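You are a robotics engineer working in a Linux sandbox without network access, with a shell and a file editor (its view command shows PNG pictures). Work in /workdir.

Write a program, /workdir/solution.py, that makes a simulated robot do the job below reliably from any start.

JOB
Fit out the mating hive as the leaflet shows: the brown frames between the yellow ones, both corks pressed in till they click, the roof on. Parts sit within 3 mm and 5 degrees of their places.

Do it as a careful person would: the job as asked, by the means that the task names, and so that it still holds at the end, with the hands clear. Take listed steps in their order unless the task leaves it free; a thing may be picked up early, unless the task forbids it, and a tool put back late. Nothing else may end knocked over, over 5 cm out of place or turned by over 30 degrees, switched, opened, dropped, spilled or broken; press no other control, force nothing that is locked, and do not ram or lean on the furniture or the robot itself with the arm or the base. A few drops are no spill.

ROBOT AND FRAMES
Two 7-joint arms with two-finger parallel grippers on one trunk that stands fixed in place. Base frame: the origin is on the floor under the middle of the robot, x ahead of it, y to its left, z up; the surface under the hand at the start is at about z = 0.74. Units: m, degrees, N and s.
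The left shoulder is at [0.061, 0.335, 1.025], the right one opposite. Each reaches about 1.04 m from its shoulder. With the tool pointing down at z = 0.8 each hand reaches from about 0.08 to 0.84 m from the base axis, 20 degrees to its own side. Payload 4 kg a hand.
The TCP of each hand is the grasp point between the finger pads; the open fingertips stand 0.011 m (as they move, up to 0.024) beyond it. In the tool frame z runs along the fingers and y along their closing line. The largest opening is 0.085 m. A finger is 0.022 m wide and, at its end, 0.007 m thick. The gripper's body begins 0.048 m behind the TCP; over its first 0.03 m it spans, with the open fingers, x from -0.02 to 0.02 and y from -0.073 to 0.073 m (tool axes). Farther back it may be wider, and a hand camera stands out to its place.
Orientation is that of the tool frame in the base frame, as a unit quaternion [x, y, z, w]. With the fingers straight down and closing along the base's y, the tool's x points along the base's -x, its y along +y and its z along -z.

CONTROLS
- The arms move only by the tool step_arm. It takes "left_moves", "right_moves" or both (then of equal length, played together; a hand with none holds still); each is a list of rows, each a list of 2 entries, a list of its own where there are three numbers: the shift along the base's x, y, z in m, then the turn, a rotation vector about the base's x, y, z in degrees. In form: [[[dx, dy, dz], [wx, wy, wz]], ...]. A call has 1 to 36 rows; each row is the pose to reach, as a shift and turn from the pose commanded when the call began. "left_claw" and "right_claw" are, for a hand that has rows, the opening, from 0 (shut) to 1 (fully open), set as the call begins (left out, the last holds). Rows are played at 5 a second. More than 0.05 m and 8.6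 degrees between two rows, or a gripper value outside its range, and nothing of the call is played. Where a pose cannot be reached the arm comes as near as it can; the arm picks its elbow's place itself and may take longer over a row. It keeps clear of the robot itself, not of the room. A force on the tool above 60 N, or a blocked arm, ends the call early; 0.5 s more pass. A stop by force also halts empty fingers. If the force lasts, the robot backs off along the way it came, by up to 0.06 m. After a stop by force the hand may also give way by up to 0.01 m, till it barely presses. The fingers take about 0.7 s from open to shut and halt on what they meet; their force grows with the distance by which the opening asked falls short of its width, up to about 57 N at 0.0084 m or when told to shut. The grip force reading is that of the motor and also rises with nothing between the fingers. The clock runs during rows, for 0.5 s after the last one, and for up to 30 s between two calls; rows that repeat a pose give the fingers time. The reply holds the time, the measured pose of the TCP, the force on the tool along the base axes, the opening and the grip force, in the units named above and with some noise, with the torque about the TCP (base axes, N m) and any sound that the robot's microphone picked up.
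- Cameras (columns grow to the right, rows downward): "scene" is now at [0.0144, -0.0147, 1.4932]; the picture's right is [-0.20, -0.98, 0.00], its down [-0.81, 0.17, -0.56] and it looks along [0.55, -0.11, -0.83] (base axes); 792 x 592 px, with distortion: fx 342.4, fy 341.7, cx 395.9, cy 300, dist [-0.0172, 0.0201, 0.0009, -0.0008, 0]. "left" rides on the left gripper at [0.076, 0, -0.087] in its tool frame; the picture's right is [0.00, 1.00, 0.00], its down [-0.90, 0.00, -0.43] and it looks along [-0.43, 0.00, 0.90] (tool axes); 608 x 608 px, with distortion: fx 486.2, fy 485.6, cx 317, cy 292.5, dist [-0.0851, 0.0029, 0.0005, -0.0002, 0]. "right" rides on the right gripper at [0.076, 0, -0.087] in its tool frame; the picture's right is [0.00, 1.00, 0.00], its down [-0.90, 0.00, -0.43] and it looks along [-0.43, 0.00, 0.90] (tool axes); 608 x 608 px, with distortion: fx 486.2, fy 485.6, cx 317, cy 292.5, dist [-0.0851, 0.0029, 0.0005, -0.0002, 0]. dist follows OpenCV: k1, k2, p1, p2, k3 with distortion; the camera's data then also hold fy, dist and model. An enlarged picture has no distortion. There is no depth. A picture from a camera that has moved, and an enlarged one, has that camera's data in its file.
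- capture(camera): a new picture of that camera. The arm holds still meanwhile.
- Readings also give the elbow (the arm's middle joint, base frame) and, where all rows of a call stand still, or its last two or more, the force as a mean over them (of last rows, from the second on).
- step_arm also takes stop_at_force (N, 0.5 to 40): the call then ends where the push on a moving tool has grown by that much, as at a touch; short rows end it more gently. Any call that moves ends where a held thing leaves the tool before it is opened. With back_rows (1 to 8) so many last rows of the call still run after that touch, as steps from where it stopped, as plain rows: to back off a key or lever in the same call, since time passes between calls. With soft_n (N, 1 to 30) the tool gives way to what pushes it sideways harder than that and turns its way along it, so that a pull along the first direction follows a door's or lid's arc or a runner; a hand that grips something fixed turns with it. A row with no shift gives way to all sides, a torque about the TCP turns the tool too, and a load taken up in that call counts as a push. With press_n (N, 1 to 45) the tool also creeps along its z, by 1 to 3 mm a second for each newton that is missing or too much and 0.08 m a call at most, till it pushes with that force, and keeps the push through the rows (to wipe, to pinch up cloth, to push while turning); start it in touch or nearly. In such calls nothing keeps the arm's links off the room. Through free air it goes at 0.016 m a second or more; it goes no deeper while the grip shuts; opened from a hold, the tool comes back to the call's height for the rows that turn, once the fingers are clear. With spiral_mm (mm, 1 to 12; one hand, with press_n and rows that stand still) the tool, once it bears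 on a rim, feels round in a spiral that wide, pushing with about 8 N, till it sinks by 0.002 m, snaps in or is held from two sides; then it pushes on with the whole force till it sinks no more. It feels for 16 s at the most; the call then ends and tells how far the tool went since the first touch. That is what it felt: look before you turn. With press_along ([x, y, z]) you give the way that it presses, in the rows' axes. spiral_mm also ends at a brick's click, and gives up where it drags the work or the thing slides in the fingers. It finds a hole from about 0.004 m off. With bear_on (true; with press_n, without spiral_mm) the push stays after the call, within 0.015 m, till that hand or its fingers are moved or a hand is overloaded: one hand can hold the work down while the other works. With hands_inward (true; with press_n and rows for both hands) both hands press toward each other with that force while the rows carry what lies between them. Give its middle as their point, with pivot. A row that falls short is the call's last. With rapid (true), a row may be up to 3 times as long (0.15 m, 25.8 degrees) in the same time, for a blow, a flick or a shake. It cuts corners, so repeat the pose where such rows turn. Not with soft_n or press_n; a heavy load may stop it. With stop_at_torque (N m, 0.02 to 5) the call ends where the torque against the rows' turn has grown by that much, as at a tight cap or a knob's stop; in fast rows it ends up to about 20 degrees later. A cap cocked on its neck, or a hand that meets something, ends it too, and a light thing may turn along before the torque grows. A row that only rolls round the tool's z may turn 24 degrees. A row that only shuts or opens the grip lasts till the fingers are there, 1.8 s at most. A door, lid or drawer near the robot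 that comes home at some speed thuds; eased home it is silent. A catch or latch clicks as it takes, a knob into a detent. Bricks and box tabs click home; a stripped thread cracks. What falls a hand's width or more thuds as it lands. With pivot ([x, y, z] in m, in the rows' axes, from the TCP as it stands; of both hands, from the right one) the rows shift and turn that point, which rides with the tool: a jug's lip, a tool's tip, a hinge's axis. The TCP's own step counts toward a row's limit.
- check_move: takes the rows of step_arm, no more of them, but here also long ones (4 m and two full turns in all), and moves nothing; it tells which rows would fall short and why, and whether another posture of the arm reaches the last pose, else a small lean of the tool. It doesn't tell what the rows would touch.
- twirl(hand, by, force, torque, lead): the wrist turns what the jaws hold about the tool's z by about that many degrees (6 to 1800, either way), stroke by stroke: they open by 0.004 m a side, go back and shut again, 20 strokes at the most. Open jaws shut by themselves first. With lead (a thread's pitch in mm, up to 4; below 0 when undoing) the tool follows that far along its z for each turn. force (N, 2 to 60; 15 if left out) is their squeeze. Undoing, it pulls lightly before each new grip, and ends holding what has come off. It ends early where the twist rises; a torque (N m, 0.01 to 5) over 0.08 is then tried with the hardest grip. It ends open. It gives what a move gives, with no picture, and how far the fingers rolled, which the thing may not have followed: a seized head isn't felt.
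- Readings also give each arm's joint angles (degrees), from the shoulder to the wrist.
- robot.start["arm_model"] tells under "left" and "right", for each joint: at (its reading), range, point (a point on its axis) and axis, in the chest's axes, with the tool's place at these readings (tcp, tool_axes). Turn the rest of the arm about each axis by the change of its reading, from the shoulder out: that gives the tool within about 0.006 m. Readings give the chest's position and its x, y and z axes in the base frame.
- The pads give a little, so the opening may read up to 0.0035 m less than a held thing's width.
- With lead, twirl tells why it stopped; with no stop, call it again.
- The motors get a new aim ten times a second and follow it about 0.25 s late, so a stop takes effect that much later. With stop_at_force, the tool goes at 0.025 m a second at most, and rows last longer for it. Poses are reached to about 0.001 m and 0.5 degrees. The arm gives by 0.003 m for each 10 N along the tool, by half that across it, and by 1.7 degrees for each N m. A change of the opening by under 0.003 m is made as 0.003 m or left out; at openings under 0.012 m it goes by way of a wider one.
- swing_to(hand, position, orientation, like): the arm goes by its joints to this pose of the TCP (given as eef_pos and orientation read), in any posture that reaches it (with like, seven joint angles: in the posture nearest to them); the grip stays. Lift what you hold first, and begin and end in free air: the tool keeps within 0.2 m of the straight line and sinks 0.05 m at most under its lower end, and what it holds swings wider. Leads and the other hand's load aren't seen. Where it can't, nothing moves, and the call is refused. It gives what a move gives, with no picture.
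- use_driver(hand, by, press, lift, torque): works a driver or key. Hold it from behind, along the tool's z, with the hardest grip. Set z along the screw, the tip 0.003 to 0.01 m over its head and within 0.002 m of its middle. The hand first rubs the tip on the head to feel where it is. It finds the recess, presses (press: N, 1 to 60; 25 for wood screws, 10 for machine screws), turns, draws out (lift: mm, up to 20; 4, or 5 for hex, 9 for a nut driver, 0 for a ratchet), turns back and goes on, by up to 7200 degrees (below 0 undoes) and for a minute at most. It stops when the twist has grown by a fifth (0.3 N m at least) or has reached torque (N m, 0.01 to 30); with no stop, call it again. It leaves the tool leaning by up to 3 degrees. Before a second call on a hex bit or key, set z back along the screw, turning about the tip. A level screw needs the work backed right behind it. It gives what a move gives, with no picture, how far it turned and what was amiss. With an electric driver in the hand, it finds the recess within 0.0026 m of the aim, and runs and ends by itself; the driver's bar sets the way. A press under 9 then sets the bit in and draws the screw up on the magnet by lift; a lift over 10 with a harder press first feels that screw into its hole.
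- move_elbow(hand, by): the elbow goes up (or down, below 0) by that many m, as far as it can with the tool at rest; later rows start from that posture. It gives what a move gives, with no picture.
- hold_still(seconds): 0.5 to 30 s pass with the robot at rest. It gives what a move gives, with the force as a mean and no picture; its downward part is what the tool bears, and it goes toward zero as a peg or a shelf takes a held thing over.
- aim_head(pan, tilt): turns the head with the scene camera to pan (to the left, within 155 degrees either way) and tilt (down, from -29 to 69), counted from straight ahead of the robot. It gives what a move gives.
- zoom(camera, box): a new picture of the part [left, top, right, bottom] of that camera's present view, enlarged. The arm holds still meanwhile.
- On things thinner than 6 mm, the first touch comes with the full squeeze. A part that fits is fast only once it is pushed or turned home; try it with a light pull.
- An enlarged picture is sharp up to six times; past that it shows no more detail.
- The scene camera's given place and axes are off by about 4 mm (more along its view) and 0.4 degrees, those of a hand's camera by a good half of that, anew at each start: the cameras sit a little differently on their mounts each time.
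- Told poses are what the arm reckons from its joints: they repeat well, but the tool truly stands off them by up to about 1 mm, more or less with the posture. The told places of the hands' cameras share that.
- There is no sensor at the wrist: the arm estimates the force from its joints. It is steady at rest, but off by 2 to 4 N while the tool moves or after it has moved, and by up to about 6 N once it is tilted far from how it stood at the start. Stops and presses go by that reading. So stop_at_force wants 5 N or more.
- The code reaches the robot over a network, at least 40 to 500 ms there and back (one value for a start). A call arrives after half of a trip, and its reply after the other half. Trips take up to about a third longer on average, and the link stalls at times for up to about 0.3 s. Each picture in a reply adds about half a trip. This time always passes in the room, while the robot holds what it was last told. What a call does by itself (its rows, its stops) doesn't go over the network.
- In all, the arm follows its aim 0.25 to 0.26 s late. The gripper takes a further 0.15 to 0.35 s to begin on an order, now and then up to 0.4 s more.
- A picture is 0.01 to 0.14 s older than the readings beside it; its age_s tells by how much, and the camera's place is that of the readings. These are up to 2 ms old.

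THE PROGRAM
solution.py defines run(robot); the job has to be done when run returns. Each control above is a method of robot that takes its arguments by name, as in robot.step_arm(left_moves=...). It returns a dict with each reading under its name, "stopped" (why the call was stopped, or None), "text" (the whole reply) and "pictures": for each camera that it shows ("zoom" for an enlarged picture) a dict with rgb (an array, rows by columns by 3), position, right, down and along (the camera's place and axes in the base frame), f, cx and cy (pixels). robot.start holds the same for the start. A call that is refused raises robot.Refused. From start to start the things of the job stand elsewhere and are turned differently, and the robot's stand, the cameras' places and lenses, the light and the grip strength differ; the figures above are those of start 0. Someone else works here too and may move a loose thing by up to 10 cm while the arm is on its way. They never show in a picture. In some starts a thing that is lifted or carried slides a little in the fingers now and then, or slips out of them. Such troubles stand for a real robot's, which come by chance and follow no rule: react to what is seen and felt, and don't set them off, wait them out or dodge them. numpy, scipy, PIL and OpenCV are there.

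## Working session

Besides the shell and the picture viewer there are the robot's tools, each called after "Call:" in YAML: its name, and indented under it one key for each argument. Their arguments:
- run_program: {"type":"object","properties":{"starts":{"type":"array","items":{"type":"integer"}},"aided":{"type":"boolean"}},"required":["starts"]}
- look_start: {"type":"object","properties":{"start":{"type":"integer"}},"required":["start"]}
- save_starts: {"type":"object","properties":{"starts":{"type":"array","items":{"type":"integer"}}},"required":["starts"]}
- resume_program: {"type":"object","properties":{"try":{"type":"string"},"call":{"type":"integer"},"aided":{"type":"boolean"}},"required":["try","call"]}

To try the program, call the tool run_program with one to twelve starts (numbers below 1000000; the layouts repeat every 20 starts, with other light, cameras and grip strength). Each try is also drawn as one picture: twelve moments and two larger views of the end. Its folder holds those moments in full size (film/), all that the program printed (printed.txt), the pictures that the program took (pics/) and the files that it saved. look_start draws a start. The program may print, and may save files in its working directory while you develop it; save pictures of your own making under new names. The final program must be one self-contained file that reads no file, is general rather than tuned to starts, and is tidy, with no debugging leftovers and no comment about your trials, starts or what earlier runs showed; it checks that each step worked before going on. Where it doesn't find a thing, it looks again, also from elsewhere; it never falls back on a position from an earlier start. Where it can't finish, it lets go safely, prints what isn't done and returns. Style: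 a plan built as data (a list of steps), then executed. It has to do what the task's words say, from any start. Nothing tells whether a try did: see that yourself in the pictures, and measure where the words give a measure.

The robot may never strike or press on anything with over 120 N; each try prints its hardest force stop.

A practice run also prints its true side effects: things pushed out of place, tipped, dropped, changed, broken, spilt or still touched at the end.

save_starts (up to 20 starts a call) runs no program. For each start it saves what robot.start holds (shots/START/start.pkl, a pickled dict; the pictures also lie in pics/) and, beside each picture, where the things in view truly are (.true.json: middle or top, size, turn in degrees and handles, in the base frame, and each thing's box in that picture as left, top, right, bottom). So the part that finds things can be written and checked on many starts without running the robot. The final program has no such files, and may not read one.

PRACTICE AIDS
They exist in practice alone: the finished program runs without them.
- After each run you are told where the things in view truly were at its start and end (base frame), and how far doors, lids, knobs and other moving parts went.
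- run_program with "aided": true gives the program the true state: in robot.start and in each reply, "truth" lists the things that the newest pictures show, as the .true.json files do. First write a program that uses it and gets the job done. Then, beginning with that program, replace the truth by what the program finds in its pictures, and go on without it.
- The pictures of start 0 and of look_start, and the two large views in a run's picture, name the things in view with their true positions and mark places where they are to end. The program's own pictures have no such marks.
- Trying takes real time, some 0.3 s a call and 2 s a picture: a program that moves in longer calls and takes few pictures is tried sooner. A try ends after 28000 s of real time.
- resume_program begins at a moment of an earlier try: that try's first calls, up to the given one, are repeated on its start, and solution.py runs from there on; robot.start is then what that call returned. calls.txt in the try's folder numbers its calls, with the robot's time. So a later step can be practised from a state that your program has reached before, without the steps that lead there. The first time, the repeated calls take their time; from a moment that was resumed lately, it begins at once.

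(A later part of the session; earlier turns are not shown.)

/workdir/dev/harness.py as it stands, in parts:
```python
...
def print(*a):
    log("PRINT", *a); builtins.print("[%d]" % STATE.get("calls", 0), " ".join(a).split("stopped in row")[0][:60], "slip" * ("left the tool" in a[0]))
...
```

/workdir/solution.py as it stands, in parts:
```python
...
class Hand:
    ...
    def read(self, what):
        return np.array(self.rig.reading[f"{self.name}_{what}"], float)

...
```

View /tmp/g433.png

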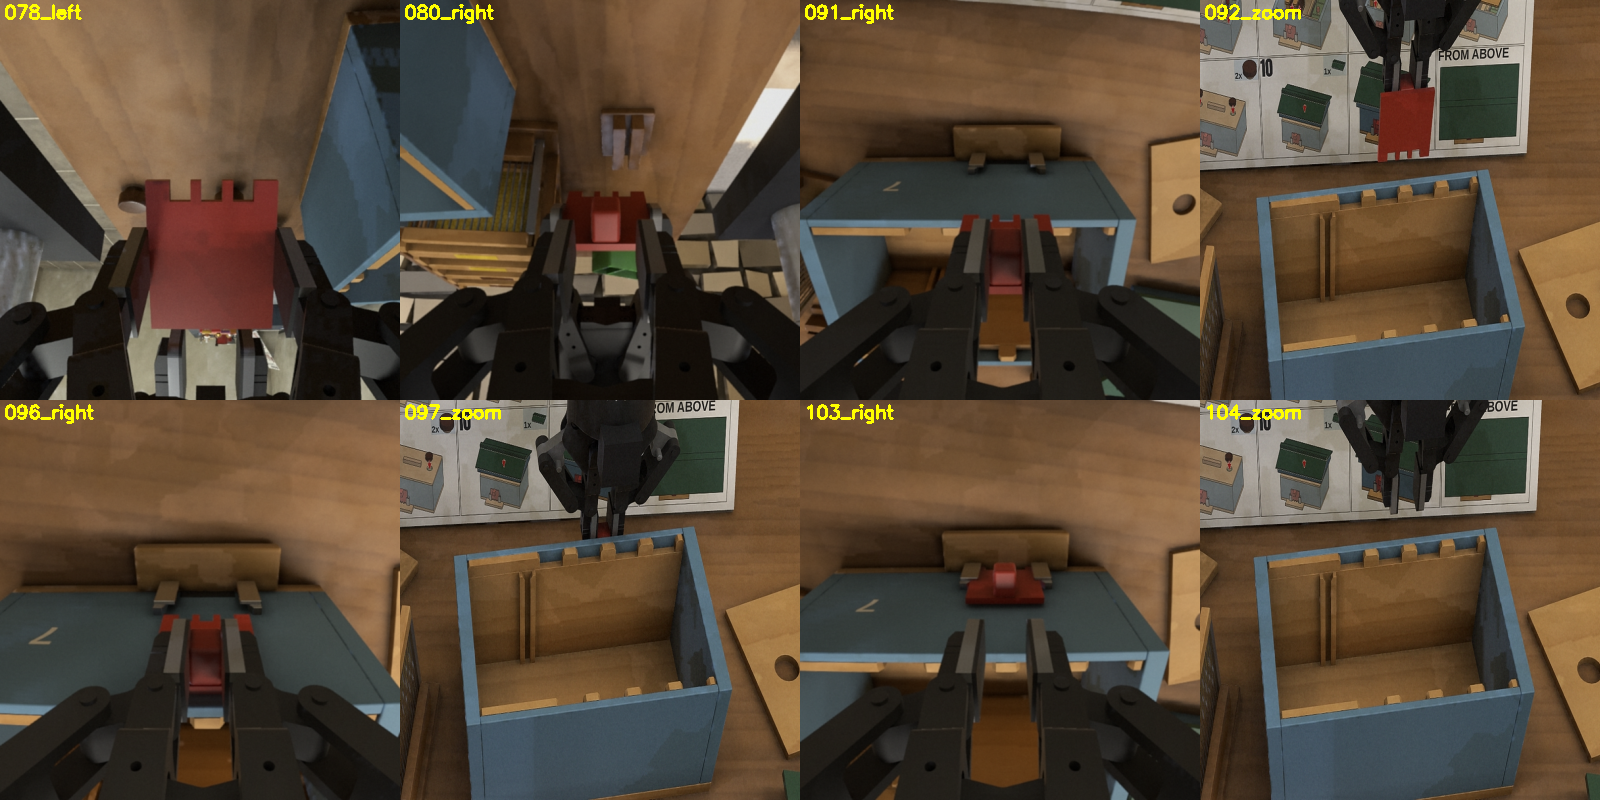

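View /tmp/ends.png

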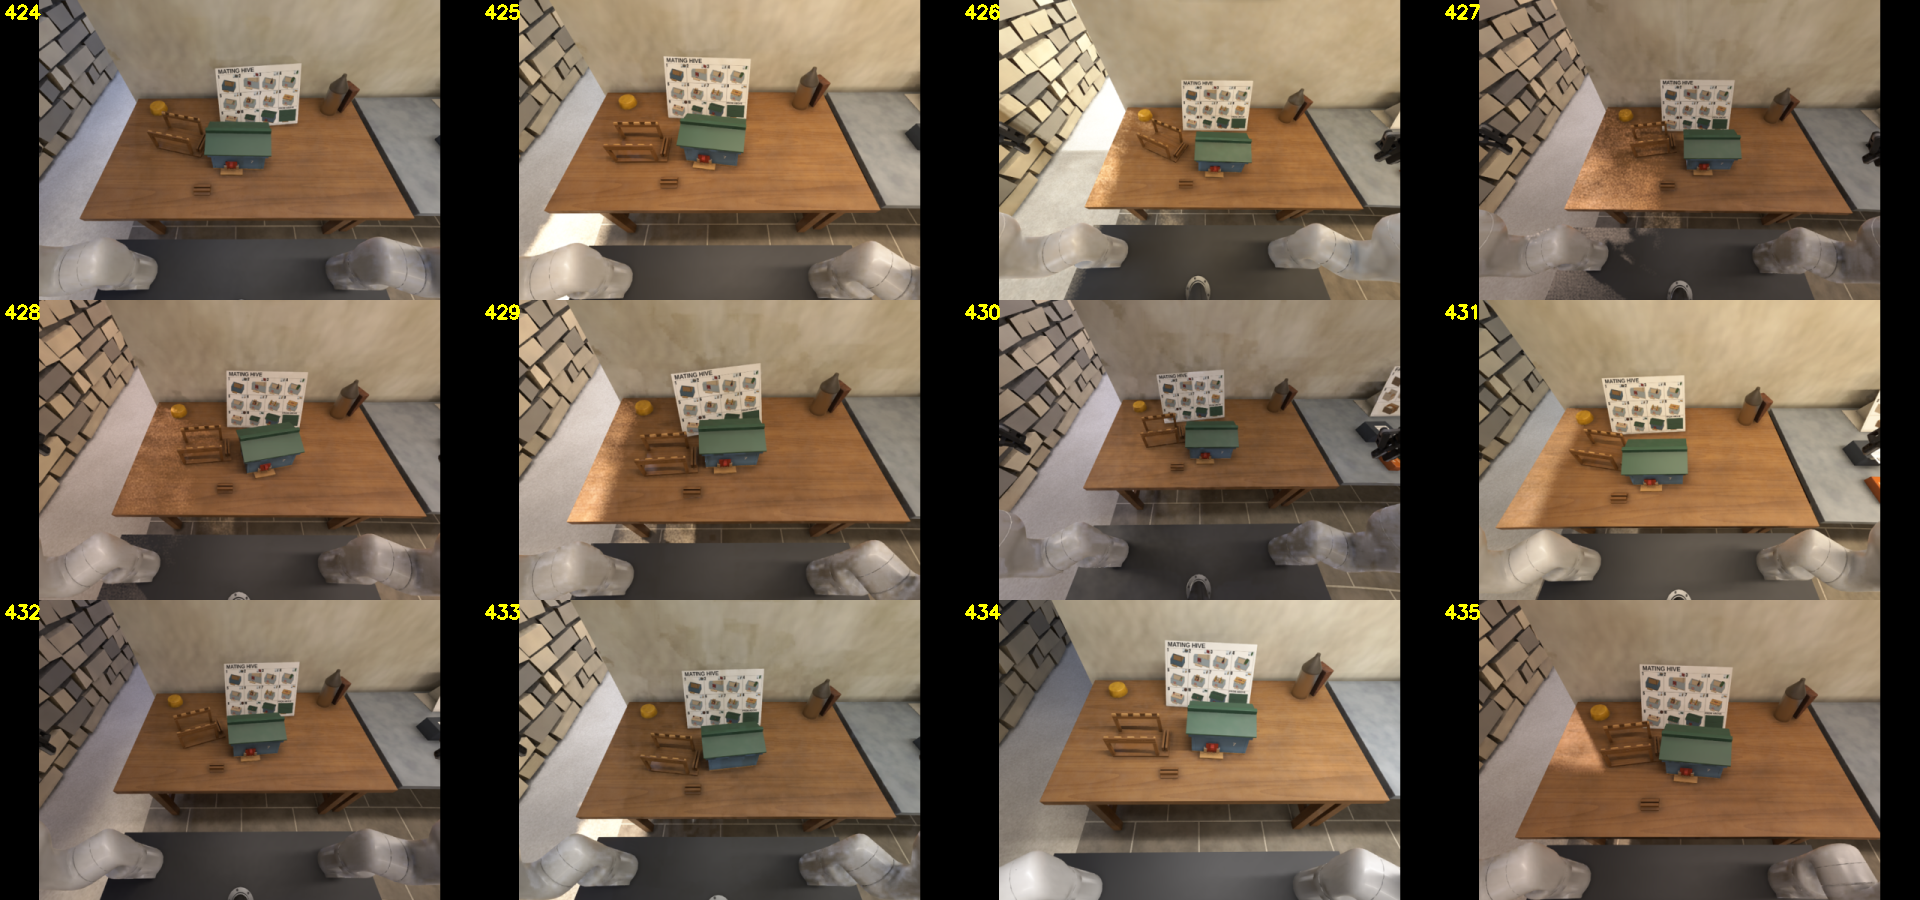

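```bash
cd /workdir && for d in runs/032_*; do echo "== $d"; cut -c1-200 $d/printed.txt | tail -8; done; echo; for d in runs/032_* runs/033_*; do cmp -s $d/solution.py solution.py || echo "differs $d"; done; grep -n "has shifted" -B22 -A6 solution.py | sed -n 1,80p
```

```text
== runs/032_start412
The hive is fitted out.
== runs/032_start413
crown board: the right hand was stopped on its way up (stopped in row 7 (right hand): the held thing left the tool; the commanded pose is now the measured one)
The hive is fitted out.
== runs/032_start414
The hive is fitted out.
== runs/032_start415
The hive is fitted out.
== runs/032_start416
entrance gate: the entrance gate is not where it was
The hive is fitted out.
== runs/032_start417
The hive is fitted out.
== runs/032_start418
second yellow frame: the left hand was stopped on its way up (stopped in row 8 (left hand): the held thing left the tool; the commanded pose is now the measured one)
crown board: it lies elsewhere than was thought
The hive is fitted out.
== runs/032_start419
The hive is fitted out.
== runs/032_start420
The hive is fitted out.
== runs/032_start421
The hive is fitted out.
== runs/032_start422
second cork: it lies elsewhere than was thought
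The hive is fitted out.
== runs/032_start423
The hive is fitted out.

2398-            taker.move(taker.aim @ shift(z=-0.08), step=0.02)
2399-            raise
2400-        giver.grip = None
2401-        giver.set_gap((held.hold.width + held.hold.play) * MM)
2402-        giver.move(giver.aim @ shift(z=-0.07), step=0.015)
2403-        self.bench.park(taker)
2404-        self.require_hold(taker)
2405-
2406-    def put(self, option, seat):
2407-        hand, part = option.hand, option.part
2408-
2409-        def tool(point):
2410-            return seat.pose @ pose(np.array(point) * MM) @ option.alike @ inverse(part.offset)
2411-
2412-        def line_up(point):
2413-            below = seat.covers if seat.covers and point == seat.way_in[0] else seat.base
2414-            bases = below.stack if below else []
2415-            for _ in range(3):
2416-                views = [self.rig.capture(hand.name), self.rig.zoom((part.middle + seat.pose[:3, 3]) / 2, 0.15)]
2417-                self.see_held(part, views, bases)
2418-                distance, angle = apart(hand.pose @ part.offset, tool(point) @ part.offset)
2419-                if not is_near(planned, seat.pose, 15 * MM, 8) or not all(base.fitted for base in bases[:-1]):
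2420:                    raise Trouble(f"the {bases[0].name} has shifted")
2421-                if distance < 3 * MM and angle < 2:
2422-                    return
2423-                hand.move(tool(point), step=0.01)
2424-
2425-        planned = seat.pose
2426-        self.bench.park(hand)
```

View /workdir/runs/033_start425/film.png

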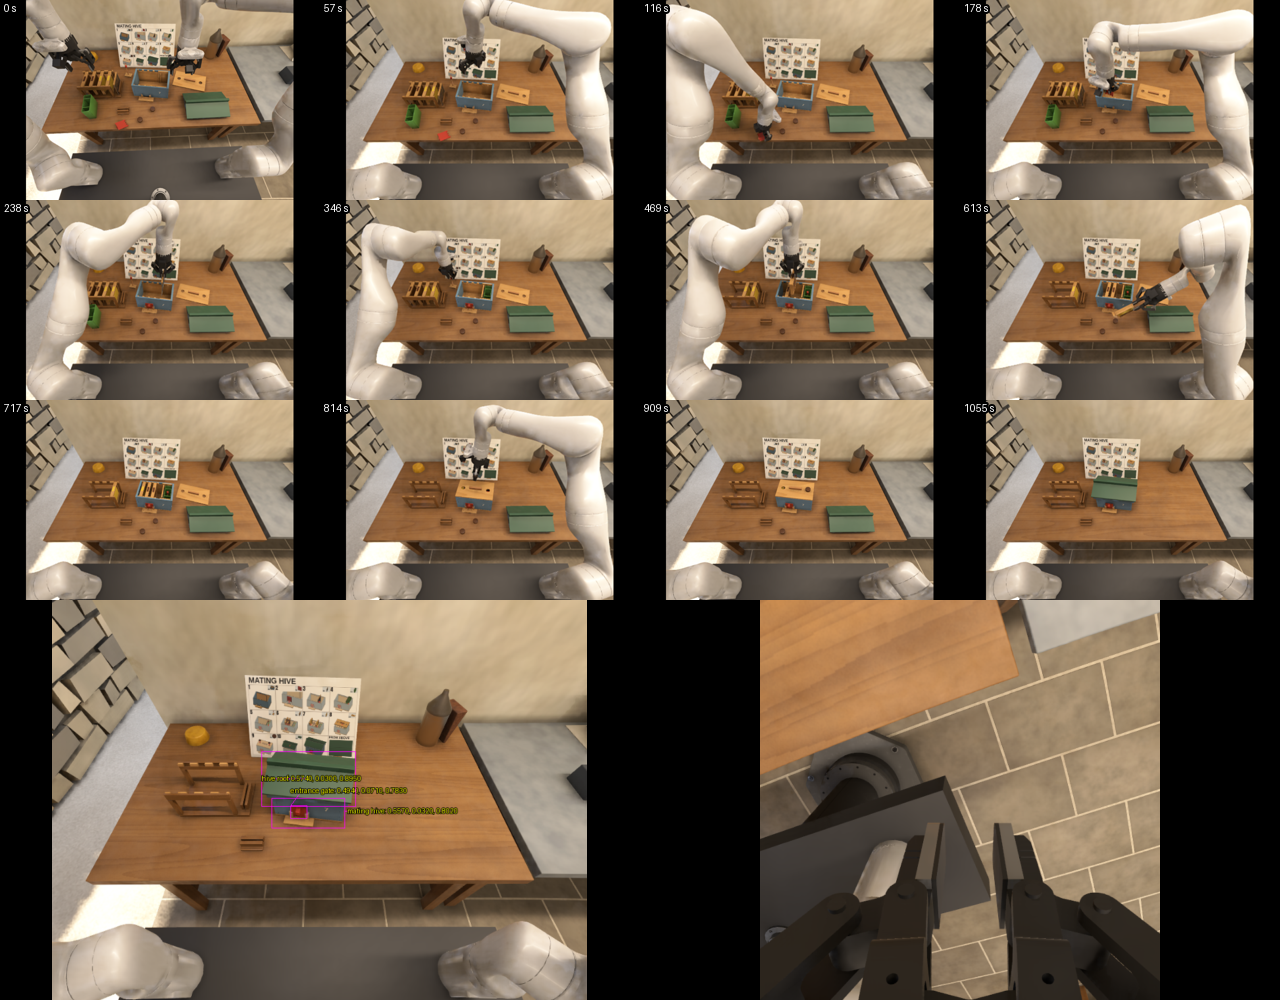

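View /workdir/runs/033_start426/film.png

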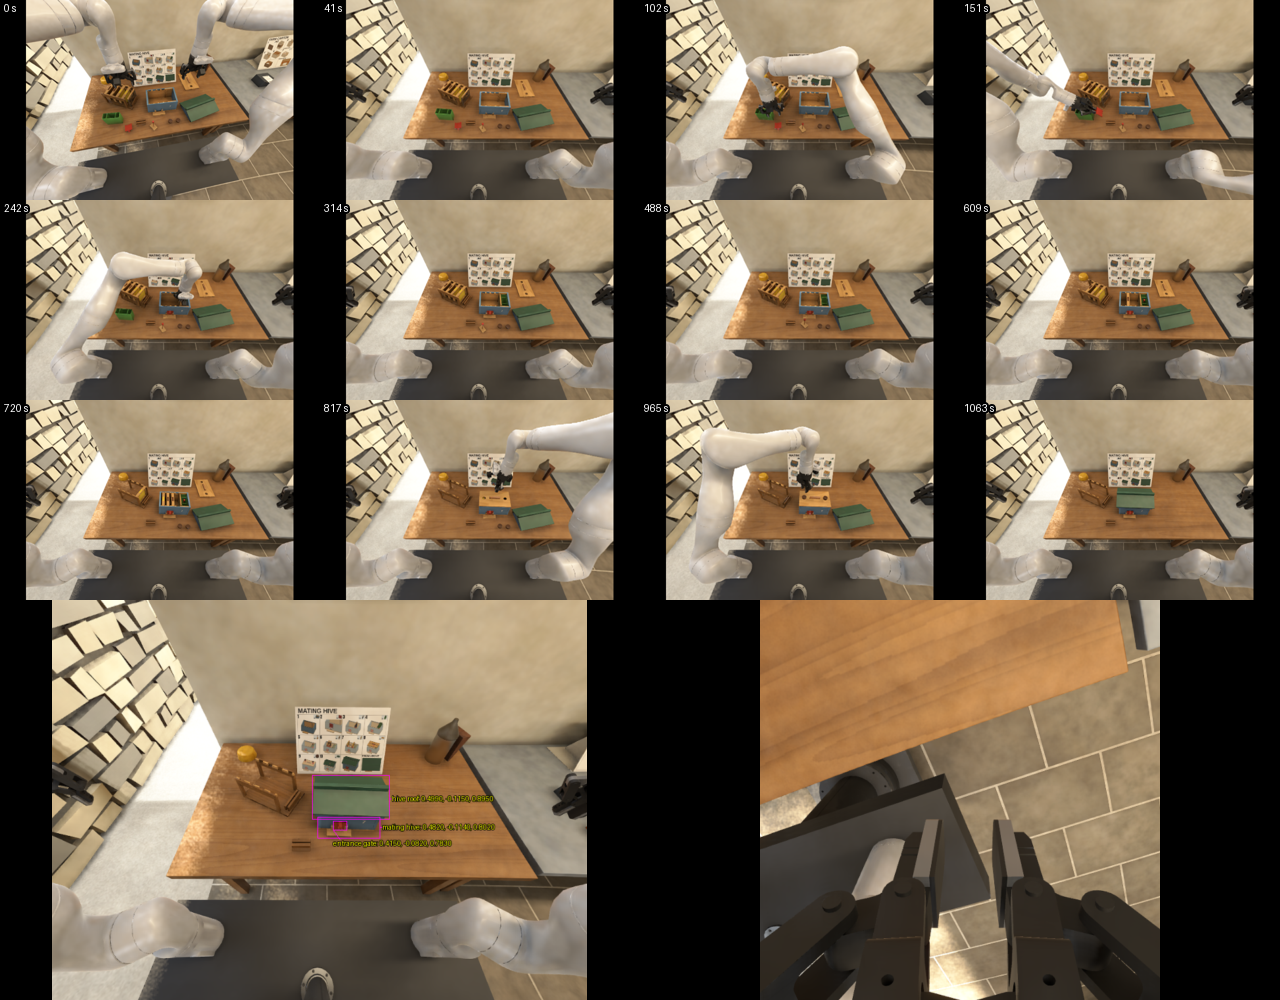

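```bash
cd /workdir && grep -n -i "click\|snap\|sound" solution.py | cut -c1-170; python3 -c "import ast;ast.parse(open('solution.py').read());print('ok')"; sed -n '/^def run/,$p' solution.py; grep -n "def press" -A32 solution.py | cut -c1-150 | tail -70
```

```text
1278:        self.sounds = ""
1288:        self.sounds += str(reply.get("heard", ""))
1294:    def clicked(self):
1295:        return "snap" in self.sounds or "click" in self.sounds
2144:    The part may have to be pressed till it clicks, and it may cover another one, which then has to sit right.
2149:    awaits_click: bool = False
2169:            return self.is_close_to(part) and not self.awaits_click
2197:        elif seat.awaits_click and not part.held and seat.is_close_to(part):
2433:                if not hand.feel(start, start, goal) or (hand.pose - goal)[2, 3] < (7 if seat.awaits_click else 2) * MM:
2446:        """Push a part down with shut fingertips, harder and harder, until it clicks; then ease off the same way."""
2462:        self.rig.sounds, idle = "", hand.read("wrist_force")
2465:        while not self.rig.clicked and hand.force < 52 and (touch(*stance) - hand.aim)[2, 3] < 0.07:
2469:        clicked = self.rig.clicked
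2474:        part.seat.awaits_click = not clicked and (part.pose - part.seat.pose)[2, 3] > 1.0 * MM
2496:    clicks: bool = False
2514:    Step("first cork", "crown board", (-79, 0, 0), down(35, 14), clicks=True),
2515:    Step("second cork", "crown board", (79, 0, 0), down(35, 14), clicks=True),
2573:        part.seat = Seat(things[step.base], pose(np.array(step.place) * MM), step.way_in, step.clicks, things.get(step.covers))
ok
def run(robot):
    rig = Rig(robot)
    things = {name: Thing(name, kind) for name, kind in KINDS.items()}
    bench = Bench(rig, list(things.values()))
    fitter = Fitter(rig, bench)
    for step in PLAN:
        part = things[step.part]
        part.seat = Seat(things[step.base], pose(np.array(step.place) * MM), step.way_in, step.clicks, things.get(step.covers))
        part.haunts.append((part.seat.base, part.seat.offset))

    def open_steps():
        return [step for step in PLAN if not things[step.part].fitted]

    moves = Counter()
    if persist(fitter, "looking round", lambda: get_bearings(rig, bench, things), 3):
        while open_steps() and moves[step := open_steps()[0]] < MOVES_PER_STEP:
            moves[step] += 1
            persist(fitter, step.part, lambda: fitter.advance(things[step.part]), 1)
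            if any(thing.lost and thing.vain_searches >= SEARCHES_PER_THING for thing in things.values()):
                break
    for hand in rig.hands:
        persist(fitter, "letting go", lambda: hand.grip and fitter.set_aside(hand), 3)
    persist(fitter, "clearing the hands", bench.park, 3)
    print("Not done: " + ", ".join(step.part for step in open_steps()) if open_steps() else "The hive is fitted out.")
2445:    def press(self, part):
2446-        """Push a part down with shut fingertips, harder and harder, until it clicks; then ease off the same way."""
2447-        def touch(hand, side, tilt):
2448-            top = apply(part.pose, (0, 0, part.shape.high[2]))
2449-            return pose(top) @ pointing_down(heading(top - hand.shoulder) + side, tilt) @ shift(z=-fingertip(0.0))
2450-
2451-        def cost(stance):
2452-            T = touch(*stance)
2453-            return stance[0].strain(T) + abs(stance[2]) / 10 + np.hypot(*np.divide(apart(stance[0].aim, T), (0.3, 90)))
2454-
2455-        stance = min(itertools.product(self.rig.hands, range(-120, 121, 15), (0, 10, -10, 20, -20)), key=cost)
2456-        hand = stance[0]
2457-        self.bench.park(hand)
2458-        self.bench.travel(hand, raised(touch(*stance), 0.07))
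2459-        self.inspect(part, hand)
2460-        hand.set_gap(0.0)
2461-        hand.move(raised(touch(*stance), 12 * MM), step=0.02)
2462-        self.rig.sounds, idle = "", hand.read("wrist_force")
2463-        hand.feel(raised(touch(*stance), -8 * MM))
2464-        trail = [hand.aim]
2465-        while not self.rig.clicked and hand.force < 52 and (touch(*stance) - hand.aim)[2, 3] < 0.07:
2466-            yielded = shift(*0.15 * MM * (hand.read("wrist_force") - idle)[:2]) @ hand.aim
2467-            hand.follow([raised(yielded, -depth * MM) for depth in (1, 2, 2)])
2468-            trail.append(hand.aim)
2469-        clicked = self.rig.clicked
2470-        hand.follow(trail[::-1])
2471-        hand.lift((touch(*stance) - hand.aim)[2, 3] + 0.06)
2472-        hand.set_gap(FULL_GAP)
2473-        self.inspect(part, hand)
2474-        part.seat.awaits_click = not clicked and (part.pose - part.seat.pose)[2, 3] > 1.0 * MM
2475-
2476-    def inspect(self, part, hand):
2477-        """Measure a part that has been let go, with the camera of a hand above it and with the scene camera."""
```

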